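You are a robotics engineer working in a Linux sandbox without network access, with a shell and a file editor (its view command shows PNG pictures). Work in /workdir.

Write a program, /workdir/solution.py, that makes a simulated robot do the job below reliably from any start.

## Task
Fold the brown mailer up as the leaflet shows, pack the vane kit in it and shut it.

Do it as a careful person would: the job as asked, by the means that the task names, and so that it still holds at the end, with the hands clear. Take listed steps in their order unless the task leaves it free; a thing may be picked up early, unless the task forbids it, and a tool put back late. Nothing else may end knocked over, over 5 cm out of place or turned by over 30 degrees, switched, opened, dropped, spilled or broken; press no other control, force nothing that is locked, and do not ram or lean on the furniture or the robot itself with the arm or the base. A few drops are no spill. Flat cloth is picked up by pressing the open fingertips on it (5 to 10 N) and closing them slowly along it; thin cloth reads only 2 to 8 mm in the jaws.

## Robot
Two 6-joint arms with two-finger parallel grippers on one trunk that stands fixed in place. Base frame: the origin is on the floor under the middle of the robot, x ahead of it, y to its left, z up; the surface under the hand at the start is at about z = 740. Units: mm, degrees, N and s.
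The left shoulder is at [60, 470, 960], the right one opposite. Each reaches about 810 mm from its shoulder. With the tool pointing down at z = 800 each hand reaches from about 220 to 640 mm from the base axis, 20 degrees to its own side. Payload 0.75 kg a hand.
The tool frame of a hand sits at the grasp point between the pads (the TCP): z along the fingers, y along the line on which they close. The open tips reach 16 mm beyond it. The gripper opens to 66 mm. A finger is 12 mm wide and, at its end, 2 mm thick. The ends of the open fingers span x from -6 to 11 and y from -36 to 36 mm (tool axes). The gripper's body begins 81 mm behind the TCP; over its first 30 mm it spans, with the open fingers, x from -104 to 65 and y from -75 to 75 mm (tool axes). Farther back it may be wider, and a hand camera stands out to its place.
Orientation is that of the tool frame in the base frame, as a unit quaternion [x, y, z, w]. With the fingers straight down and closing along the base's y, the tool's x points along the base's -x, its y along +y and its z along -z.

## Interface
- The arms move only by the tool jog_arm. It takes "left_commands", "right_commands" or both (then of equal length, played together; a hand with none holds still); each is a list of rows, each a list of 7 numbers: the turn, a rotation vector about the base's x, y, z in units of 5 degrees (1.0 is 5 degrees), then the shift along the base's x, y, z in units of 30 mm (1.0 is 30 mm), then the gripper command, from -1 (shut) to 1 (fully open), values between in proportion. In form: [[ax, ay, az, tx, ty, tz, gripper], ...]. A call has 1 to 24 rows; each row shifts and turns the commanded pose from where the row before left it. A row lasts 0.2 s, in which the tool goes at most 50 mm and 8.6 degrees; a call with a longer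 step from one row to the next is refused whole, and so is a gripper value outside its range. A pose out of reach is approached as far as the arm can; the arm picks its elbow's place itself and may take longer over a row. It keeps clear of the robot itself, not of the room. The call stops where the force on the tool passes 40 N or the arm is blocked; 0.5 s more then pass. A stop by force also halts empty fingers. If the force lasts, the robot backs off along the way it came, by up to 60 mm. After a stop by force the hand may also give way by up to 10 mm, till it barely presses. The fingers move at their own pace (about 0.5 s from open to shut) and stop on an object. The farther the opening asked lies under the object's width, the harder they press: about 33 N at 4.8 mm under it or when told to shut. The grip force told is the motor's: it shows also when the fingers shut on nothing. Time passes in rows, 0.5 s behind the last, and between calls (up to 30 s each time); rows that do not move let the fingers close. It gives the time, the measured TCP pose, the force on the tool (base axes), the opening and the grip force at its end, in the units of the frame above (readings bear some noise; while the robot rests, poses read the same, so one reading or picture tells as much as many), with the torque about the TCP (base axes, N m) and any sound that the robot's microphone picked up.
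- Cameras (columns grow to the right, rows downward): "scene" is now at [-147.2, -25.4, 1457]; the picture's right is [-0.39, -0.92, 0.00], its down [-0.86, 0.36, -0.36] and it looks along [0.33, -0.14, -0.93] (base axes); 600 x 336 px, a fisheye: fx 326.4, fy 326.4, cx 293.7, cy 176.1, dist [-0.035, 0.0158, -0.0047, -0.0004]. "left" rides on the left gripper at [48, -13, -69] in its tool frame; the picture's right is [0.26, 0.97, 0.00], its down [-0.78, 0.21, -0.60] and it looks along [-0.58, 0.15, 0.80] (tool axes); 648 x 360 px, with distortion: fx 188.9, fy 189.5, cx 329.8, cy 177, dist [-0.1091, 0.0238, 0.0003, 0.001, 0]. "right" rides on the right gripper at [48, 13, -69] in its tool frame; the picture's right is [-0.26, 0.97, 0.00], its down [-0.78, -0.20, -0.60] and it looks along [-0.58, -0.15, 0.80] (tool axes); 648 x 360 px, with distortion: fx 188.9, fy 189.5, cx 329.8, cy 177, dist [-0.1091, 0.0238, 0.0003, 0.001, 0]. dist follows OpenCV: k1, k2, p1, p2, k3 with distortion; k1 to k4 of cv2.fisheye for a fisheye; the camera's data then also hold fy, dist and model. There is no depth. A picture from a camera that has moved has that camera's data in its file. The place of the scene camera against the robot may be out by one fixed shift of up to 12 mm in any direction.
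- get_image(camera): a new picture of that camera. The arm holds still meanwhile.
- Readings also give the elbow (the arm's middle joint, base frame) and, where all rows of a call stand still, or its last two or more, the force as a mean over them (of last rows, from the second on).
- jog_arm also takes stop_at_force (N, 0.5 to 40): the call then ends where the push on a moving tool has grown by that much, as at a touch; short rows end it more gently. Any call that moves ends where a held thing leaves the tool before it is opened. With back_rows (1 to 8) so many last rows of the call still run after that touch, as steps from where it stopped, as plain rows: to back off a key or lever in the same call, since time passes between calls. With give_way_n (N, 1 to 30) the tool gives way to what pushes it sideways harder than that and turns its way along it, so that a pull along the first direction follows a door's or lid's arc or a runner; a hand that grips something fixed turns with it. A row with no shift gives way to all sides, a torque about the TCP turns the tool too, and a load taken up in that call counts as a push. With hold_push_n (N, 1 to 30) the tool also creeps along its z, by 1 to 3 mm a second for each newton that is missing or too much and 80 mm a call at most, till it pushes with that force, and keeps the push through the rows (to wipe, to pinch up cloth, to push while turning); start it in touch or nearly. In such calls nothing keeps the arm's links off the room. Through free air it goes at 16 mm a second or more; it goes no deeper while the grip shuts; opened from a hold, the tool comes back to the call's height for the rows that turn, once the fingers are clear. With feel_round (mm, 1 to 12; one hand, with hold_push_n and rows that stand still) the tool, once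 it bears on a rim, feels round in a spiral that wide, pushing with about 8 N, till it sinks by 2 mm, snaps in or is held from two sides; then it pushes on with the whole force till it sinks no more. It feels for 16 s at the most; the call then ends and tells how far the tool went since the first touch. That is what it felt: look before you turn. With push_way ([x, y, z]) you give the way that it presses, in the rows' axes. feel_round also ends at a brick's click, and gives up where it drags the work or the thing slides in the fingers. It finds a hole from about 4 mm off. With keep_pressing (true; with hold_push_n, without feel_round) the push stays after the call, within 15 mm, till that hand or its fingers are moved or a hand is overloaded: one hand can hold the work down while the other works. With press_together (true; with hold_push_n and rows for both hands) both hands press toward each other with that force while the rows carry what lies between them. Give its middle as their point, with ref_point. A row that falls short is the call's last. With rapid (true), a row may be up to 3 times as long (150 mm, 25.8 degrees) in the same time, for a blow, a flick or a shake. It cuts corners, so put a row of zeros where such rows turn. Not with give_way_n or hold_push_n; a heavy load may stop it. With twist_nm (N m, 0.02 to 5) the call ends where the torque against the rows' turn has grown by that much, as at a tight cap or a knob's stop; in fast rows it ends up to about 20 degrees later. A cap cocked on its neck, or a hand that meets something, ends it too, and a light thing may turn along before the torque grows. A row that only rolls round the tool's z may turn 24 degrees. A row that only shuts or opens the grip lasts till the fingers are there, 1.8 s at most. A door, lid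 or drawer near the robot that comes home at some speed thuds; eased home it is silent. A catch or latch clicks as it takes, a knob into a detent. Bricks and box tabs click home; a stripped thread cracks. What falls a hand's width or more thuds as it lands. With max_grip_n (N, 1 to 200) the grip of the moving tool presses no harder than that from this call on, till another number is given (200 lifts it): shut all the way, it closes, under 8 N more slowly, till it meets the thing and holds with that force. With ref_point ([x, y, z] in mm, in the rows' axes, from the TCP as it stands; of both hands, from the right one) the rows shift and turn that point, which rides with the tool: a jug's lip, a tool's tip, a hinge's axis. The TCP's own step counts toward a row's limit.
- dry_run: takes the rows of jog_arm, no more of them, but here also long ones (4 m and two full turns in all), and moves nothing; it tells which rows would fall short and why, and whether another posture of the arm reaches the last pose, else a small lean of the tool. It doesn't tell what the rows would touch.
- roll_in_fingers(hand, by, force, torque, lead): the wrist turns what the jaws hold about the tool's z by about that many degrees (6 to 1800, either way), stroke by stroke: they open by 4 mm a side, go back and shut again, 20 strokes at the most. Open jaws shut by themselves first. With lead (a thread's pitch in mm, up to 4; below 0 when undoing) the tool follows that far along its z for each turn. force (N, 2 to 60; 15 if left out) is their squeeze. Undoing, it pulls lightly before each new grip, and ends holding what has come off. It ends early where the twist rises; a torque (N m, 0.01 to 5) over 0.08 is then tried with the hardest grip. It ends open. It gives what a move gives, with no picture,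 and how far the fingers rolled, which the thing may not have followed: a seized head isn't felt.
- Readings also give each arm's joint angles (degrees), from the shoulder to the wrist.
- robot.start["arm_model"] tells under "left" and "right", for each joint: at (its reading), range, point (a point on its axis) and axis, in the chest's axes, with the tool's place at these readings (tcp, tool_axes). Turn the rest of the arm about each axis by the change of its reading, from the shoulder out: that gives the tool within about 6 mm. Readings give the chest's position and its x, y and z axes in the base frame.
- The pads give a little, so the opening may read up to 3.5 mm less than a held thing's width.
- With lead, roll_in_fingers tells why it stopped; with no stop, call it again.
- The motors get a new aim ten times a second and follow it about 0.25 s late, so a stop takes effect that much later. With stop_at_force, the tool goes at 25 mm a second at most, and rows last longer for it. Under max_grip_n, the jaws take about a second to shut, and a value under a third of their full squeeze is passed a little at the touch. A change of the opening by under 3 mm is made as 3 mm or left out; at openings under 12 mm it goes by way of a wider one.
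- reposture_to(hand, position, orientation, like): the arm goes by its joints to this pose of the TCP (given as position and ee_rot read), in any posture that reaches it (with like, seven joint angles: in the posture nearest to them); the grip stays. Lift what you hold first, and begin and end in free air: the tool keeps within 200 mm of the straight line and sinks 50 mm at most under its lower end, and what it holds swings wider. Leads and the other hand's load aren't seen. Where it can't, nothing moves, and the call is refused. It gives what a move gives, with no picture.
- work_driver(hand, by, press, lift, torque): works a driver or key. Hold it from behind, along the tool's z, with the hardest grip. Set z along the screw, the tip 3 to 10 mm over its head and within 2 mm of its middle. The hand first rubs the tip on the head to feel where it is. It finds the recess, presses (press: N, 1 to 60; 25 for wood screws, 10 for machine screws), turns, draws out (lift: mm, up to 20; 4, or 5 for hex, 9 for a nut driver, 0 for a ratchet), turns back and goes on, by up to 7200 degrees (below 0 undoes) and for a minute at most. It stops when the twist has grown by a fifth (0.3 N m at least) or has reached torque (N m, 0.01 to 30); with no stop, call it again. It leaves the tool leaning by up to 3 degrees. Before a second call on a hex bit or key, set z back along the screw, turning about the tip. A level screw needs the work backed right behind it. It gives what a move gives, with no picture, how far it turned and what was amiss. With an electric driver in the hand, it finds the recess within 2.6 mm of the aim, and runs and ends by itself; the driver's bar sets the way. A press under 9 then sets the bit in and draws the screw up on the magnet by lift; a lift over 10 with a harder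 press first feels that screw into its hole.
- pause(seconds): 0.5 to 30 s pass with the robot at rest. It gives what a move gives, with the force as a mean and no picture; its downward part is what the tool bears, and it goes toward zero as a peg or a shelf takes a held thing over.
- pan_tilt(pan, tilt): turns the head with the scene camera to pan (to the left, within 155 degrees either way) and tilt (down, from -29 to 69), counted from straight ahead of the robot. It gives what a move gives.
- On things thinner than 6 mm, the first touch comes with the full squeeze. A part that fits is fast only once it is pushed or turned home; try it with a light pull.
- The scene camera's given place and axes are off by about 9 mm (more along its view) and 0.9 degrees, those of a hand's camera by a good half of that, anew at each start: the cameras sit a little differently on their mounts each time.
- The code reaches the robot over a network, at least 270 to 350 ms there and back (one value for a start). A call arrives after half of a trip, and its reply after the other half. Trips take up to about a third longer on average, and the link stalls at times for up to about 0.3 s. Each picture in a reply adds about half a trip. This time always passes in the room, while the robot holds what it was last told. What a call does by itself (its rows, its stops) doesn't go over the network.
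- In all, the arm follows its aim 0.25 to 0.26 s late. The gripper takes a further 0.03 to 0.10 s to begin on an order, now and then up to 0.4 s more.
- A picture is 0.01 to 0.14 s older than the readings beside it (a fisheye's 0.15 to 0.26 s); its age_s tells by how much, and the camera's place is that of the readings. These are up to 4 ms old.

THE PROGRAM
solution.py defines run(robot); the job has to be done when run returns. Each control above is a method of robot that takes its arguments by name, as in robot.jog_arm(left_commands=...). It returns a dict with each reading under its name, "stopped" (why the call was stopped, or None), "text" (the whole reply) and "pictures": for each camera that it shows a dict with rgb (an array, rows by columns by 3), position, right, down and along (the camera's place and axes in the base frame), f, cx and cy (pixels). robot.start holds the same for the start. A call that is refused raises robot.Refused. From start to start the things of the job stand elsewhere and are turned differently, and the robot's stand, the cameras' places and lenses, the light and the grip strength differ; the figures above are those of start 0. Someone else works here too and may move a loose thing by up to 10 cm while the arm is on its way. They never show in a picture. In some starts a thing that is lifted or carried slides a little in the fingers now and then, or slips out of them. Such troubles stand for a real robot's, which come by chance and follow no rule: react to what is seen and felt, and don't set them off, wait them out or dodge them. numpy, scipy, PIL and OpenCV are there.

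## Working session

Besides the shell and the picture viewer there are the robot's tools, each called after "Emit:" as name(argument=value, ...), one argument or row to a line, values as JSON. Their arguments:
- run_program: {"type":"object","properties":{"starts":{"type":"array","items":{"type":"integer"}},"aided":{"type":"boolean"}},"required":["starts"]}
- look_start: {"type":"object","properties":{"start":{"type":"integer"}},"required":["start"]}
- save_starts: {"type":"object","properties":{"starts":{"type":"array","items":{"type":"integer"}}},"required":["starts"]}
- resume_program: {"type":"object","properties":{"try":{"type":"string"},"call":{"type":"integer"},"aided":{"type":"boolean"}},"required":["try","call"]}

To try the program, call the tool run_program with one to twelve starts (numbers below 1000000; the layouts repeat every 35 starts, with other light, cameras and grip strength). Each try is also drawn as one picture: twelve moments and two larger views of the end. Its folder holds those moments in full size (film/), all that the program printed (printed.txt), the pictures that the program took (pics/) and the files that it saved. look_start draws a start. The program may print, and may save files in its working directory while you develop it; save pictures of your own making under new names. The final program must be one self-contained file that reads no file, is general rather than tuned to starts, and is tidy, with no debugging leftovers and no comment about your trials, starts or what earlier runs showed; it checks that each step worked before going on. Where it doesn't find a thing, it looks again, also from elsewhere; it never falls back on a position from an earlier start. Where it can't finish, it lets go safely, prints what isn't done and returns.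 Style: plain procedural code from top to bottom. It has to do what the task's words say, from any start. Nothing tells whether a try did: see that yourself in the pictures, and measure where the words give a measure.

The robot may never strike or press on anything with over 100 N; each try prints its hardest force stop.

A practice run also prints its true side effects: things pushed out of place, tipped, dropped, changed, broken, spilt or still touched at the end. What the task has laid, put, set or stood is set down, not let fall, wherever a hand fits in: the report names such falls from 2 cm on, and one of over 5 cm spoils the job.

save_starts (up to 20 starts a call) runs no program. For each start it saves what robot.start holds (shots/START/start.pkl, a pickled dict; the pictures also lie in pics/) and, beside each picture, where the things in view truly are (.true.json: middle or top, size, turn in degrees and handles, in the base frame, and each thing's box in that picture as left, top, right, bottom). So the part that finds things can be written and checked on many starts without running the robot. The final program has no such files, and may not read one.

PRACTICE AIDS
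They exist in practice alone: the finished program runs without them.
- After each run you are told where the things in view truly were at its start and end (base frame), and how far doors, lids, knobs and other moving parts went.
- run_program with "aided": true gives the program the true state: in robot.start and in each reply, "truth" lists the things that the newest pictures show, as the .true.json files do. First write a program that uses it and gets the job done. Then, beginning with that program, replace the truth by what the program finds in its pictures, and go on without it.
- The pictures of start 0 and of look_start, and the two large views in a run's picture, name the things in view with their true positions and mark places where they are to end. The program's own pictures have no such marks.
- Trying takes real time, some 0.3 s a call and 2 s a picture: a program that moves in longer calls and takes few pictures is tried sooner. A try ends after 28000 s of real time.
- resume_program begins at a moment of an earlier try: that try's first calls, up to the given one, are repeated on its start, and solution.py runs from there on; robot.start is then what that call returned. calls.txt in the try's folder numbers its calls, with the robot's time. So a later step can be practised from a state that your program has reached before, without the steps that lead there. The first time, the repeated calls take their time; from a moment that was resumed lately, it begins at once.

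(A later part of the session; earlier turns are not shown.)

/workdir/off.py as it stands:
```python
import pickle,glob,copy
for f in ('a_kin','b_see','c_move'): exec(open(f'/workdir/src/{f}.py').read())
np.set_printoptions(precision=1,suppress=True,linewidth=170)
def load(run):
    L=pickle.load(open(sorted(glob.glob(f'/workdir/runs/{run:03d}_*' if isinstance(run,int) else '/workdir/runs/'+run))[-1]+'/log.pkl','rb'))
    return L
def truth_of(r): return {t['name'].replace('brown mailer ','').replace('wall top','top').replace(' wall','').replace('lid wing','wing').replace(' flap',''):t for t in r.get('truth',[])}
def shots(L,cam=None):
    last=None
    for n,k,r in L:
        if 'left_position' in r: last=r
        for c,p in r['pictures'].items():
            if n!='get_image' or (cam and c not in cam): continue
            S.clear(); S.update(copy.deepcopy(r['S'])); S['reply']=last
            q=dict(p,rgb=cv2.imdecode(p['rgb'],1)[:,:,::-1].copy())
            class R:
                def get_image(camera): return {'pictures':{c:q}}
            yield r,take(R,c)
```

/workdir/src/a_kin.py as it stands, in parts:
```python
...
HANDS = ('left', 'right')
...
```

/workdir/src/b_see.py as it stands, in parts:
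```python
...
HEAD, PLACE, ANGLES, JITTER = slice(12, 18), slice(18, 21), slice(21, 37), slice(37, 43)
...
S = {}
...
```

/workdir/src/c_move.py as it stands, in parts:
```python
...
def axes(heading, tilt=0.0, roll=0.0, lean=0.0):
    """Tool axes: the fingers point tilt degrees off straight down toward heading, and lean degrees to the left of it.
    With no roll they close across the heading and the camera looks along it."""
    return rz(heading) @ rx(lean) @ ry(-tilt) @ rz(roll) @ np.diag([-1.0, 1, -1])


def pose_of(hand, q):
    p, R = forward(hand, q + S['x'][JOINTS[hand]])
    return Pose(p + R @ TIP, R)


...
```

```bash
cd /workdir && ls -d runs/*start12; d=$(ls -d runs/*start12 | tail -1); tail -5 $d/printed.txt | cut -c1-400; python3 - <<'E'
from off import *
import glob,json
L=load(sorted(glob.glob('/workdir/runs/*start12'))[-1].split('/')[-1])
for n,k,r in L[-3:]:
    S.clear(); S.update(r['S']); 
    print(n,r.get('text','')[:500])
    for h in HANDS: print(h,pose_of(h,S['goal'][h]).place,pose_of(h,S['goal'][h]).axes[:,2],S['goal'][h])
    print(S['x'][PLACE])
rows=[]
for s in range(35):
    T={}
    for f in glob.glob(f'shots/{s}/pics/*.true.json'):
        d=json.load(open(f))
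        for t in (d if isinstance(d,list) else d.get('things',[])): T[t['name']]=t
    m=T.get('brown mailer'); k=T.get('vane kit')
    print(s,m and (m['centre'][:2],m['yaw']),k and (k['centre'][:2],k['yaw']),end=' | ')
E
```

```text
runs/054_start12
[43] off [-43.3 -79.8 -37.8]  M386,85,-106,0
TROUBLE right hand out of reach, approached as far as the arm can: row 16 (row 16: the arm would meet the robot's body; short by 4.0 mm and 0.0 degrees)
jog_arm time_s: 80.5
left_position: [437.1, 256.4, 766.7]
left_ee_rot: [0.24, 0.971, 0.002, 0.009]
left_ft_force: [0.3, 0.4, 0.8]
left_torque: [0.02, 0.06, 0.01]
left_gripper_width: 0.0
left_gripper_force: 17.6
left_joint angles: [29.8, 33.7, 0.0, 100.7, -0.8, 44.7, 2.5]
left_elbow: [248.0, 362.9, 1176.0]
right_position: [352.4, -24.3, 768.5]
right_ee_rot: [-0.451, 0.887, 0.052, 0.086]
right_ft_force: [0.8, 0.7, 2.1]
right_torque: [-0.08, 0.09, 0.0]
right_gripper_width: 0.0
right_gripper_force: 17.3
rig
left [446.  244.2 753.7] [ 0.1 -0.  -1. ] [-29.9  33.7 100.5   0.9  45.   -2.7]
right [361.3 -30.1 753.7] [ 0.1  0.2 -1. ] [56.5 43.3 81.9  0.1 43.3  2.2]
[ 395.3   79.8 -107.2]
jog_arm time_s: 82.2
left_position: [436.5, 257.2, 758.0]
left_ee_rot: [0.24, 0.971, 0.003, 0.007]
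left_ft_force: [-3.4, 1.8, 15.3]
left_torque: [0.0, 0.03, 0.02]
left_gripper_width: 0.0
left_gripper_force: 18.0
left_joint angles: [29.7, 34.9, 0.0, 100.8, -0.8, 43.7, 2.5]
left_elbow: [250.8, 360.9, 1172.0]
right_position: [351.8, -25.0, 759.5]
right_ee_rot: [-0.455, 0.885, 0.05, 0.084]
right_ft_force: [-3.4, -4.6, 14.9]
right_torque: [-0.06, 0.06, -0.02]
right_gripper_width: 0.0
right_gripper_force: 17.
left [446.  244.2 743.7] [ 0.1 -0.  -1. ] [-29.9  35.1 100.5   0.9  43.6  -2.7]
right [361.3 -30.1 743.7] [ 0.1  0.2 -1. ] [56.5 44.4 81.9  0.1 42.1  2.2]
[ 395.3   79.8 -107.2]
jog_arm time_s: 86.4
left_position: [486.2, 117.9, 754.6]
left_ee_rot: [0.324, 0.936, -0.044, 0.132]
left_ft_force: [-1.6, 9.3, 12.8]
left_torque: [0.15, 0.11, -0.01]
left_gripper_width: 0.0
left_gripper_force: 17.4
left_joint angles: [39.8, 46.0, 0.0, 80.6, -1.1, 37.5, 2.4]
left_elbow: [258.0, 305.0, 1126.0]
right_position: [256.3, -57.5, 758.8]
right_ee_rot: [-0.514, 0.857, 0.023, 0.031]
right_ft_force: [3.7, 1.7, 10.5]
right_torque: [-0.15, 0.04, 0.01]
right_gripper_width: 0.0
right_gripper_force: 17
left [492.9  98.7 743.7] [ 0.3 -0.2 -0.9] [-40.2  46.3  80.3   0.9  37.5  -2.7]
right [257.8 -66.  743.7] [ 0.   0.1 -1. ] [64.8 35.7 99.   0.1 40.7  2.2]
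[ 395.3   79.8 -107.2]
0 ([328.0, 169.0], -96.0) ([372.0, -139.0], -137.0) | 1 ([231.0, 85.0], -90.0) ([334.0, -221.0], -3.0) | 2 ([334.0, 81.0], -107.0) ([323.0, -170.0], -27.0) | 3 ([278.0, -43.0], 29.0) ([269.0, -213.0], -155.0) | 4 ([290.0, 194.0], -100.0) ([450.0, -21.0], 47.0) | 5 ([296.0, 237.0], -97.0) ([292.0, -147.0], -160.0) | 6 ([320.0, 171.0], -94.0) ([383.0, -142.0], -114.0) | 7 ([339.0, 241.0], -85.0) ([461.0, -55.0], -118.0) | 8 ([308.0, 133.0], -65.0) ([412.0, -183.0], 142.0) | 9 ([349.0, 27.0], -67.0) ([481.0, -197.0], -141.0) | 10 ([424.0, 195.0], -61.0) ([557.0, -49.0], -82.0) | 11 ([389.0, 185.0], -20.0) ([535.0, -137.0], -100.0) | 12 ([386.0, 85.0], -106.0) ([492.0, -220.0], -145.0) | 13 ([274.0, 233.0], -73.0) ([347.0, -29.0], -75.0) | 14 ([335.0, 173.0], -30.0) ([448.0, -97.0], 135.0) | 15 ([292.0, 192.0], -104.0) ([414.0, -82.0], -98.0) | 16 ([435.0, 238.0], -41.0) ([441.0, 51.0], 147.0) | 17 ([389.0, 182.0], -6.0) ([281.0, -64.0], -124.0) | 18 ([258.0, 177.0], -127.0) ([347.0, -116.0], 18.0) | 19 ([346.0, 269.0], -40.0) ([415.0, -43.0], 64.0) | 20 ([398.0, 128.0], -135.0) ([356.0, -82.0], -130.0) | 21 ([342.0, 123.0], -51.0) ([236.0, -52.0], -120.0) | 22 ([343.0, 30.0], -55.0) ([328.0, -270.0], 95.0) | 23 ([338.0, 181.0], -100.0) ([308.0, -68.0], 72.0) | 24 ([365.0, 245.0], -30.0) ([270.0, 43.0], -26.0) | 25 ([255.0, 95.0], -95.0) ([405.0, -100.0], 75.0) | 26 ([452.0, 188.0], -62.0) ([341.0, -36.0], -4.0) | 27 ([343.0, 104.0], -82.0) ([409.0, -174.0], -66.0) | 28 ([302.0, 135.0], -94.0) ([419.0, -75.0], 5.0) | 29 ([321.0, 88.0], -60.0) ([394.0, -233.0], 32.0) | 30 ([345.0, 264.0], -134.0) ([383.0, -156.0], -129.0) | 31 ([350.0, 239.0], -99.0) ([297.0, -106.0], 121.0) | 32 ([421.0, 249.0], -123.0) ([395.0, -88.0], 116.0) | 33 ([366.0, 116.0], -88.0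) ([332.0, -135.0], -105.0) | 34 ([410.0, 178.0], -31.0) ([416.0, -126.0], 78.0) | 
```

```bash
cd /workdir && cat topall.py | head -40; ls v
```

```text
from clear import *
import glob
acc=[]
xs,ys=np.arange(800,100,-4.),np.arange(650,-650,-4.)
for s in range(35):
    st=pickle.load(open(f'/workdir/shots/{s}/start.pkl','rb')); pic=dict(st['pictures']['scene'],name='scene')
    uv=from_above(pic,TABLE,xs,ys).astype(np.float32)
    im=cv2.remap(pic['rgb'],uv[...,0],uv[...,1],cv2.INTER_LINEAR)
    for pl,c in (((360,-40,-30),(255,0,0)),):
        for k,(_,_,_,ol) in PANELS.items():
            P=np.array([rz(pl[2])[:2,:2]@p+pl[:2] for p in np.array(ol,float)])
            cv2.polylines(im,[np.c_[(650-P[:,1])/4,(800-P[:,0])/4].astype(np.int32)],True,c,1)
    cv2.putText(im,str(s),(2,14),0,0.5,(0,0,255),1)
    acc.append(im)
im=np.vstack([np.hstack(acc[i*5:i*5+5]) for i in range(7)])
cv2.imwrite('v/topall.png',im[...,::-1])
e_fold_old.py
flat.png
m.png
m2.png
pe.pkl
poses5.pkl
topall.png
```

```bash
cd /workdir && ls && ls src && wc -l src/* && cat mk.sh && cat src/a_kin.py
```

```text
__pycache__
cam.py
clear.py
d1.py
d2.py
dev.py
e1.py
e10.py
e11.py
e12.py
e13.py
e14.py
e15.py
e16.py
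e17.py
e18.py
e19.py
e2.py
e20.py
e21.py
e22.py
e23.py
e3.py
e4.py
e5.py
e6.py
e6b.py
e7.py
e8.py
e9.py
ecommon.py
em.py
fake.py
fit0.py
fit1.py
kin.py
lagv.py
lg.py
mk.sh
mont.py
off.py
ov.py
pe.py
pe2.py
pics
runs
servo.py
servo2.py
shots
solution.py
src
start0
stiff.py
t1.py
t_blank.py
t_kit.py
tips.py
tips2.py
top.py
topall.py
tr.py
v
a_kin.py
b_see.py
c_move.py
d_prep.py
e_fold.py
f_ears.py
g_sides.py
h_pack.py
i_lid.py
z_dev.py
  156 src/a_kin.py
  304 src/b_see.py
  227 src/c_move.py
  136 src/d_prep.py
  187 src/e_fold.py
   71 src/f_ears.py
   70 src/g_sides.py
   70 src/h_pack.py
   90 src/i_lid.py
   47 src/z_dev.py
 1358 total
cat src/a_*.py src/b_*.py src/c_*.py $(ls src/[d-y]_*.py 2>/dev/null) src/z_dev.py $1 > solution.py; python3 -m py_compile solution.py; date
import re
from collections import namedtuple

import numpy as np
import cv2
from scipy.ndimage import map_coordinates
from scipy.optimize import least_squares
from scipy.spatial.transform import Rotation

# ---------------------------------------------------------------- geometry

TABLE = 740.0
HANDS = ('left', 'right')
SIDE = {'left': 1.0, 'right': -1.0}
OTHER = {'left': 'right', 'right': 'left'}
SENSE = {'left': np.array([-1, 1, 1, -1, 1, -1]), 'right': np.ones(6)}
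UPPER_ARM, ELBOW_OFFSET, FOREARM, WRIST_TO_TCP = 300.0, 59.55, 300.0, 199.8
FLANGE = np.array([[0, 0, 1.0], [0, 1, 0], [-1, 0, 0]])
TIP = np.array([3.0, 0.0, 16.0])


def rx(a):
    c, s = np.cos(np.radians(a)), np.sin(np.radians(a))
    return np.array([[1, 0, 0], [0, c, -s], [0, s, c]])


def ry(a):
    c, s = np.cos(np.radians(a)), np.sin(np.radians(a))
    return np.array([[c, 0, s], [0, 1, 0], [-s, 0, c]])


def rz(a):
    c, s = np.cos(np.radians(a)), np.sin(np.radians(a))
    return np.array([[c, -s, 0], [s, c, 0], [0, 0, 1]])


def rotvec(R):
    return Rotation.from_matrix(R).as_rotvec(degrees=True)


def rotmat(v):
    return cv2.Rodrigues(np.radians(np.asarray(v, float)))[0]


def unit(v):
    v = np.asarray(v, float)
    return v / np.linalg.norm(v)


def wrap(a, span=360.0):
    return (a + span / 2) % span - span / 2


def shoulder(hand):
    return np.array([60.0, 470.0 * SIDE[hand], 960.0])


def forward(hand, q):
    """TCP place and axes for the six joint angles."""
    R = rz(q[0]) @ ry(q[1])
    p = shoulder(hand) + R @ [ELBOW_OFFSET, 0, UPPER_ARM]
    R = R @ ry(q[2] - 90)
    p = p + R @ [FOREARM, 0, 0]
    R = R @ rx(q[3]) @ ry(q[4])
    return p + R @ [WRIST_TO_TCP, 0, 0], R @ rx(q[5]) @ FLANGE


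def inverse(hand, p, R, near=None):
    """Joint angles for a TCP pose, elbow up, with the wrist bent forward or else as near as may be to given angles."""
    w = p - WRIST_TO_TCP * R[:, 2] - shoulder(hand)
    flat, far = np.hypot(w[0], w[1]), np.linalg.norm(w)
    upper = np.hypot(UPPER_ARM, ELBOW_OFFSET)
    skew = np.arctan2(ELBOW_OFFSET, UPPER_ARM)
    at_shoulder = np.arccos(np.clip((upper**2 + far**2 - FOREARM**2) / (2 * upper * far), -1, 1))
    at_elbow = np.arccos(np.clip((upper**2 + FOREARM**2 - far**2) / (2 * upper * FOREARM), -1, 1))
    arm = np.degrees([np.arctan2(w[1], w[0]), np.pi / 2 - np.arctan2(w[2], flat) - at_shoulder - skew,
                      np.pi - at_elbow + skew])
    M = (rz(arm[0]) @ ry(arm[1] + arm[2] - 90)).T @ R @ FLANGE.T
    wrist = np.degrees([np.arctan2(M[1, 0], -M[2, 0]), np.arccos(np.clip(M[0, 0], -1, 1)),
                        np.arctan2(M[0, 1], M[0, 2])])
    if near is not None:
        turns = [wrap(w - near[3:]) for w in (wrist, wrist * [1, -1, 1] + [180, 0, 180])]
        wrist = near[3:] + min(turns, key=np.linalg.norm)
    return np.r_[arm, wrist]


# ---------------------------------------------------------------- the mailer
# Its own axes: x to the right along the front wall, y toward the lid, z up, origin under the base's middle.

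CARD = 2.7


def mailer_panels():
    """name -> (parent, point on the crease, axis of the crease, outline of the flat panel)"""
    def mirrored(half):
        return half + [(-x, y) for x, y in half[::-1]]

    panels = {
        'base': (None, (0, 0), (1, 0), mirrored([(88.3, -52.5), (88.3, 52.5)])),
        'front': ('base', (0, -52.5), (-1, 0),
                  mirrored([(4, -95.5), (9, -100), (11, -105.4), (84.9, -105.4), (84.9, -52.5)])),
        'back': ('base', (0, 52.5), (1, 0), mirrored([(84.9, 52.5), (84.9, 105.4)])),
        'lid': ('back', (0, 105.4), (1, 0), mirrored([(77.1, 105.4), (77.1, 207)])),
        'tuck': ('lid', (0, 207), (1, 0), mirrored([(72, 207), (72, 233), (70.2, 241.3), (64.3, 249.3), (54.3, 253.5)])),
    }
    ear = [(84.9, 55.5), (129.5, 55.5), (132.4, 58.3), (132.4, 88), (107, 102.3), (84.9, 103.3)]
    right = {
        'outer': ('base', 88.3, [(88.3, -54), (141.3, -54), (141.3, 54), (88.3, 54)]),
        'top': ('outer', 141.3, [(141.3, -50), (148.2, -49.8), (148.2, 49.8), (141.3, 50)]),
        'inner': ('top', 148.2, [(148.2, -49.8), (198.6, -46.6), (198.6, -36.5), (200.3, -35.5), (200.3, -20), (198.6, -19),
                                 (198.6, 19), (200.3, 20), (200.3, 35.5), (198.6, 36.5), (198.6, 46.6), (148.2, 49.8)]),
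        'front ear': ('front', 84.9, [(x, -y) for x, y in ear[::-1]]),
        'back ear': ('back', 84.9, ear),
        'wing': ('lid', 77.1, [(77.1, 107.5), (83, 108.8), (95.3, 116.5), (106.6, 128.4), (120.2, 150.3), (120.2, 185.2),
                               (77.1, 200.5)]),
    }
    for side, s in (('left', -1), ('right', 1)):
        for name, (parent, x, outline) in right.items():
            parent = f'{side} {parent}' if parent in right else parent
            panels[f'{side} {name}'] = (parent, (s * x, 0), (0, -s), [(s * u, v) for u, v in outline[::s]])
    return panels


PANELS = mailer_panels()
CREASES = list(PANELS)[1:]


def panel_frames(angles, lying='base'):
    """name -> (R, t) that take a point of the flat blank to its folded place, with one panel lying where it was."""
    frames = {'base': (np.eye(3), np.zeros(3))}
    for name, angle in zip(CREASES, angles):
        parent, point, axis, _ = PANELS[name]
        pivot = np.array([*point, CARD / 2])
        turn = rotmat(np.array([*axis, 0.0]) * angle)
        R, t = frames[parent]
        frames[name] = (R @ turn, R @ (pivot - turn @ pivot) + t)
    level, place = frames[lying]
    return {name: (level.T @ R, level.T @ (t - place)) for name, (R, t) in frames.items()}


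def outline_samples(step=4.0):
    """Points along every panel's rim: panel number, flat place, outward direction, and whether it is clear of corners."""
    rows = []
    for k, (_, _, _, outline) in enumerate(PANELS.values()):
        corners = np.array(outline, float)
        for a, b in zip(corners, np.roll(corners, -1, 0)):
            length = np.linalg.norm(b - a)
            n = int(np.ceil(length / step))
            for i in range(n):
                rows.append([k, *(a + (b - a) * i / n), (b[1] - a[1]) / length, (a[0] - b[0]) / length, i > 0])
    rows = np.array(rows)
    return rows[:, 0].astype(int), rows[:, 1:3], rows[:, 3:5], rows[:, 5] > 0


RIM_PANEL, RIM_PLACE, RIM_OUT, RIM_PLAIN = outline_samples()
```

```bash
cd /workdir && cat src/b_see.py
```

```text
# ---------------------------------------------------------------- what is known
# One vector holds every estimate, with one covariance: each arm's joint errors, the scene camera's error,
# the mailer's place and turn, its crease angles, and the passing error of the camera in use.

JOINTS = {'left': slice(0, 6), 'right': slice(6, 12)}
HEAD, PLACE, ANGLES, JITTER = slice(12, 18), slice(18, 21), slice(21, 37), slice(37, 43)
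CAMERA_AXES = np.array([[0.2558, -0.7764, -0.576], [0.9667, 0.2058, 0.1519], [0.0006, -0.5957, 0.8032]])

S = {}


def start_state(robot):
    spread = np.r_[[0.7, 1.0, 1.0, 2.5, 2.5, 2.5] * 2, [6, 6, 9, 0.7, 0.7, 0.7], [20, 20, 5], [0.05] * 16, [1] * 6]
    S.update(x=np.zeros(43), P=np.diag(spread**2), kit=None, reply=robot.start, white={}, mount={}, aim={}, goal={}, lead={},
             push={}, grip={}, trail={}, sent={}, lying='base')
    for hand in HANDS:
        flip = np.diag([1, SIDE[hand], 1])
        S['mount'][hand] = (flip @ [47.5, -13.0, -69.6], flip @ CAMERA_AXES @ np.diag([SIDE[hand], 1, 1]))
        S['grip'][hand] = 1.0
        S['trail'][hand] = np.array([[0.25, 1.8, 0.6, 0.35, 0.35, 0.4], [-0.25, -0.4, -0.3, -0.35, -0.35, -0.4]])
        reposture(robot, hand, joints(hand))


def reading(hand):
    reply = S['reply']
    return np.array(reply[hand + '_position'], float), Rotation.from_quat(reply[hand + '_ee_rot']).as_matrix()


def joints(hand):
    return inverse(hand, *reading(hand), np.delete(S['reply'][hand + '_joint angles'], 2) * SENSE[hand])


def mailer_pose(x=None):
    px, py, turn = (S['x'] if x is None else x)[PLACE]
    return np.array([px, py, TABLE]), rz(turn)


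def angle(name):
    return S['x'][ANGLES][CREASES.index(name)]


def forget(index, spread):
    """Cuts estimates loose from the others and gives them a new spread."""
    for i, s in zip(index, np.broadcast_to(spread, len(index))):
        S['P'][i, :] = S['P'][:, i] = 0
        S['P'][i, i] = s * s


def expect(name, value, spread):
    i = ANGLES.start + CREASES.index(name)
    S['x'][i] = value
    forget([i], spread)


def may_have_moved(mm, degrees):
    S['P'][PLACE, PLACE] += np.diag([mm * mm, mm * mm, degrees * degrees])


# ---------------------------------------------------------------- cameras

def project(pic, pts):
    """Pixels of points that are given in the camera's own axes."""
    z = np.maximum(pts[..., 2], 1.0)
    x, y = pts[..., 0] / z, pts[..., 1] / z
    k, r2 = pic['dist'], x * x + y * y
    if pic['model'] == 'fisheye':
        r = np.sqrt(r2) + 1e-9
        t = np.arctan(r)
        s = t * (1 + k[0] * t**2 + k[1] * t**4 + k[2] * t**6 + k[3] * t**8) / r
        u, v = x * s, y * s
    else:
        near = np.minimum(r2, 6.0)
        s = 1 + k[0] * near + k[1] * near**2
        u = x * s + 2 * k[2] * x * y + k[3] * (r2 + 2 * x * x)
        v = y * s + k[2] * (r2 + 2 * y * y) + 2 * k[3] * x * y
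    return np.stack([pic['f'] * u + pic['cx'], pic['fy'] * v + pic['cy']], -1)


def take(robot, camera):
    pic = dict(robot.get_image(camera=camera)['pictures'][camera], name=camera)
    if camera in HANDS:
        pic['joints'] = joints(camera)
    rgb = cv2.GaussianBlur(pic['rgb'].astype(np.float32), (0, 0), 0.7)
    red, blue, light = rgb[..., 0], rgb[..., 2], rgb.max(2)
    plain = (light > 0.7 * np.percentile(light, 90)) & (np.abs(red - blue) < 0.25 * light)
    if camera not in S['white']:
        S['white'][camera] = np.median(rgb[plain], 0)
    rgb = rgb / S['white'][camera]
    pic.update(light=rgb.max(2), brown=rgb[..., 0] - rgb[..., 2], blue=rgb[..., 2] - rgb[..., :2].max(2))
    return pic


def camera_pose(pic, x=None):
    x = S['x'] if x is None else x
    if pic['name'] == 'scene':
        R = np.column_stack([pic['right'], pic['down'], pic['along']]) @ rotmat(x[HEAD][3:])
        p = pic['position'] + R @ x[HEAD][:3]
    else:
        hand = pic['name']
        p, R = forward(hand, pic['joints'] + x[JOINTS[hand]])
        p, R = p + R @ S['mount'][hand][0], R @ S['mount'][hand][1]
    return p + x[JITTER][:3], rotmat(x[JITTER][3:]) @ R


def pixels(pic, points, x=None):
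    p, R = camera_pose(pic, x)
    return project(pic, (points - p) @ R)


def sample(image, uv, outside=0.0):
    return map_coordinates(image, [uv[..., 1], uv[..., 0]], order=1, cval=outside)


def finger_edges():
    """Points on the outline of the open fingertips in the tool's axes, each with the way its edge runs."""
    points, runs = [], []
    for s in (-1, 1):
        a, b = np.array([-1.8, 33 * s, 16]), np.array([8.4, 33.15 * s, 16])
        from_a, from_b = np.array([-0.32, 0.08 * s, -1]), np.array([0.2, 0.43 * s, -1])
        for t in np.arange(2, 26, 1.5):
            points += [a + from_a * t, b + from_b * t]
            runs += [-from_a * s, from_b * s]
        for t in np.arange(0.2, 0.81, 0.075):
            points.append(a + (b - a) * t)
            runs.append(unit(b - a) * s)
    return np.array(points), np.array(runs)


def find_mount(pic):
    """Finds where the camera sits on the hand from the open fingertips in its picture."""
    hand = pic['name']
    place, axes = S['mount'][hand]
    points, runs = finger_edges()

    def seen(shift):
        return project(pic, (points - place - shift[..., None, :]) @ axes)

    run = project(pic, (points + 0.1 * runs - place) @ axes) - seen(np.zeros(3))
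    out = np.c_[run[:, 1], -run[:, 0]] / np.linalg.norm(run, axis=1)[:, None]
    dark = np.minimum(pic['light'], 0.6)
    best = np.zeros(3)
    for step, count, gap, blur in ((1.5, 10, 2.5, 1.5), (0.5, 4, 1.2, 0.7), (0.15, 4, 0.8, 0.4)):
        span = np.arange(-count, count + 1) * step
        shifts = best + np.stack(np.meshgrid(span, span, span), -1).reshape(-1, 3)
        uv, image = seen(shifts), cv2.GaussianBlur(dark if step > 0.2 else pic['light'], (0, 0), blur)
        score = (sample(image, uv + gap * out) - sample(image, uv - gap * out)).mean(1)
        best = shifts[score.argmax()]
    uv = seen(best)
    contrast = sample(dark, uv + 2.5 * out) - sample(dark, uv - 2.5 * out)
    if np.mean(contrast > 0.1) < 0.75:
        return False
    S['mount'][hand] = (place + best, axes)
    return True


# ---------------------------------------------------------------- following the mailer in pictures

def folded(x, panel, flat):
    """Base-frame places of points of the flat blank."""
    frames = panel_frames(x[ANGLES], S['lying']).values()
    R, t = np.array([f[0] for f in frames]), np.array([f[1] for f in frames])
    origin, axes = mailer_pose(x)
    return (np.einsum('nij,nj->ni', R[panel], flat) + t[panel]) @ axes.T + origin


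def silhouette(pic, x):
    """The mailer's expected outline: the rim points on it, their pixels, the outward directions, and its mask."""
    faces = [np.c_[RIM_PLACE, np.full(len(RIM_PLACE), z)] for z in (0.0, CARD)]
    under, over = [pixels(pic, folded(x, RIM_PANEL, f), x) for f in faces]
    along = pixels(pic, folded(x, RIM_PANEL, faces[1] + np.c_[-RIM_OUT[:, 1], RIM_OUT[:, 0], 0 * RIM_PANEL]), x) - over
    stretch = np.linalg.norm(along, axis=1) + 1e-9
    out = np.c_[along[:, 1], -along[:, 0]] / stretch[:, None]
    mask = np.zeros(pic['light'].shape, np.uint8)
    for k in range(len(PANELS)):
        rims = [np.round(np.clip(uv[RIM_PANEL == k], -3000, 3000) * 8).astype(np.int32) for uv in (under, over)]
        for rim in rims + [(rims[0] + rims[1]) // 2]:
            cv2.fillPoly(mask, [rim], 1, shift=3)
    mask = mask.astype(np.float32)
    found = []
    for way in (out, -out):
        upper = ((over - under) * way).sum(1) > 0
        uv = np.where(upper[:, None], over, under)
        free = sum(sample(mask, uv + d * way, 1.0) for d in (2.0, 3.5, 5.0)) < 0.3
        keep = np.flatnonzero(free & (sample(mask, uv - 2 * way) > 0.7) & RIM_PLAIN & (stretch > 0.12))
        found.append((RIM_PANEL[keep], np.where(upper[:, None], faces[1], faces[0])[keep], uv[keep], way[keep]))
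    return [np.concatenate(part) for part in zip(*found)] + [mask]


def card_edges(pic, uv, out, reach):
    """How far along each outward direction the card gives way to the table, and whether such an edge was found."""
    steps = np.arange(-np.ceil(reach.max()) - 3, np.ceil(reach.max()) + 3.1, 0.5)
    line = uv[:, None] + steps[:, None] * out[:, None]
    brown, light = sample(pic['brown'], line), sample(pic['light'], line)
    fall = brown[:, 4:-8] - brown[:, 8:-4]
    inside, outside = brown[:, :-12], brown[:, 12:]
    good = (inside > 0.22 * light[:, :-12]) & (inside > 0.09) & (outside < 0.17 * light[:, 12:]) & (light[:, 12:] > 0.45)
    steps = steps[6:-6]
    score = fall * good * (np.abs(steps) <= reach[:, None]) * (1 - 0.4 * (steps / reach[:, None])**2)
    rows, best = np.arange(len(uv))[:, None], score.argmax(1)[:, None]
    around = np.clip(best + np.arange(-3, 4), 0, len(steps) - 1)
    weight = np.maximum(fall[rows, around] - 0.4 * fall[rows, best], 0) + 1e-9
    return (weight * steps[around]).sum(1) / weight.sum(1), score.max(1) > 0.03


def track(pic, rounds=9):
    """Brings the estimates into line with the mailer's outline in a picture. Gives the share of it that fits."""
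    S['x'][JITTER] = 0
    forget(range(JITTER.start, JITTER.stop), [0.6] * 3 + [0.2] * 3)
    if pic['name'] in HANDS:
        S['P'][JOINTS[pic['name']], JOINTS[pic['name']]] += np.eye(6) * 0.07**2
    prior, x = S['x'], S['x'].copy()
    known = np.linalg.inv(S['P'])
    P = S['P']
    active = np.r_[HEAD if pic['name'] == 'scene' else JOINTS[pic['name']], PLACE, ANGLES, JITTER]
    for i in range(rounds):
        panel, flat, uv, out, _ = silhouette(pic, x)
        if len(uv) < 10:
            return 0.0
        J = np.zeros((len(uv), len(x)))
        for j in active:
            nudged = x.copy()
            nudged[j] += 0.02
            J[:, j] = ((pixels(pic, folded(nudged, panel, flat), nudged) - uv) * out).sum(1) / 0.02
        doubt = np.sqrt(np.einsum('ni,ij,nj->n', J, S['P'], J)) * 0.62**i
        miss, found = card_edges(pic, uv, out, np.clip(2.5 + 2.5 * doubt, 2.5, 40))
        step = np.zeros(len(x))
        for _ in range(4):
            weight = found / (1 + ((miss - J @ step) / (0.7 + doubt))**2) / (1.5 + doubt)**2
            P = np.linalg.inv(known + J.T @ (weight[:, None] * J))
            step = P @ (J.T @ (weight * miss) + known @ (prior - x))
        x = x + step
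    visible = (sample(pic['light'], uv + 3 * out) > 0.45) & (sample(pic['light'], uv - 3 * out) > 0.3)
    fits = found & (np.abs(miss) < 1.5)
    share = (fits & visible).sum() / (visible.sum() + 10.0)
    if share > 0.4:
        S.update(x=x, P=P)
    return share


def from_above(pic, height, xs, ys):
    """Pixels of a level grid, for looking at the picture as a map."""
    X, Y = np.meshgrid(xs, ys, indexing='ij')
    return pixels(pic, np.stack([X, Y, np.full_like(X, height)], -1))


def find_mailer(pic):
    """Searches the whole table for the mailer's shape as it is folded now. Gives the share of it that is seen."""
    cell = 5.0
    xs, ys = np.arange(-200, 1000, cell), np.arange(-700, 800, cell)
    uv = from_above(pic, TABLE, xs, ys)
    brown, light = sample(pic['brown'], uv), sample(pic['light'], uv)
    vote = (np.where(brown > 0.22 * light, 1, -1) * (light > 0.4)).astype(np.float32)
    eye, x = camera_pose(pic)[0], S['x'].copy()
    best = (-1.0,)
    for turn in np.arange(-180, 180, 3.0):
        x[PLACE.stop - 1] = turn
        rim = folded(x, RIM_PANEL, np.c_[RIM_PLACE, np.zeros(len(RIM_PLACE))]) - eye
        cast = (eye + rim * (TABLE - eye[2]) / rim[:, 2:])[:, :2] - x[PLACE][:2]
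        shape = np.zeros((121, 121), np.uint8)
        for k in range(len(PANELS)):
            cv2.fillPoly(shape, [np.round((cast[RIM_PANEL == k, ::-1] / cell + 60) * 8).astype(np.int32)], 1, shift=3)
        template = 2.0 * shape - cv2.dilate(shape, np.ones((7, 7)))
        score = cv2.matchTemplate(vote, template.astype(np.float32), cv2.TM_CCORR) / np.abs(template).sum()
        i, j = np.unravel_index(score.argmax(), score.shape)
        best = max(best, (score[i, j], xs[i + 60], ys[j + 60], turn))
    if best[0] > 0.35:
        S['x'][PLACE] = best[1:]
        forget(range(PLACE.start, PLACE.stop), [15, 15, 3])
    return best[0]


KIT = np.array([86.0, 48.0, 26.0])


def find_kit(pic, floor=TABLE):
    """Place and turn of the blue box with the white label, or None."""
    blue = ((pic['blue'] > 0.1) & (pic['blue'] > 0.2 * pic['light'])).astype(np.uint8)
    count, labels = cv2.connectedComponents(cv2.dilate(blue, np.ones((5, 5))))
    xs, ys = np.arange(50, 750, 8.0), np.arange(-550, 550, 8.0)
    grid = from_above(pic, floor + KIT[2] / 2, xs, ys)
    corners = np.array([[x, y, z] for x in (-0.5, 0.5) for y in (-0.5, 0.5) for z in (0, 1)]) * KIT
    ways = np.array([rz(a)[:2, 0] for a in range(0, 360, 12)]).T
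    best = (0.04, None)
    for k in range(1, count):
        blob = np.argwhere((labels == k) & (blue > 0))[:, ::-1]
        if len(blob) < 50:
            continue
        inside = cv2.fillConvexPoly(np.zeros_like(blue), cv2.convexHull(blob.astype(np.int32)), 1)
        gap = np.linalg.norm(grid - blob.mean(0), axis=2)
        if not 0.15 < blue[inside > 0].mean() < 0.85 or gap.min() > 12:
            continue
        i, j = np.unravel_index(gap.argmin(), gap.shape)
        extent = (blob @ ways).max(0)

        def miss(kit):
            short = (pixels(pic, corners @ rz(kit[2]).T + [kit[0], kit[1], floor]) @ ways).max(0) - extent
            return short - 0.75 * short.mean()

        for turn in (0, 60, 120):
            fit = least_squares(miss, [xs[i], ys[j], turn], loss='soft_l1')
            error = np.sqrt(np.mean(fit.fun**2) / inside.sum())
            if error < best[0]:
                best = (error, fit.x)
    return best[1]
```

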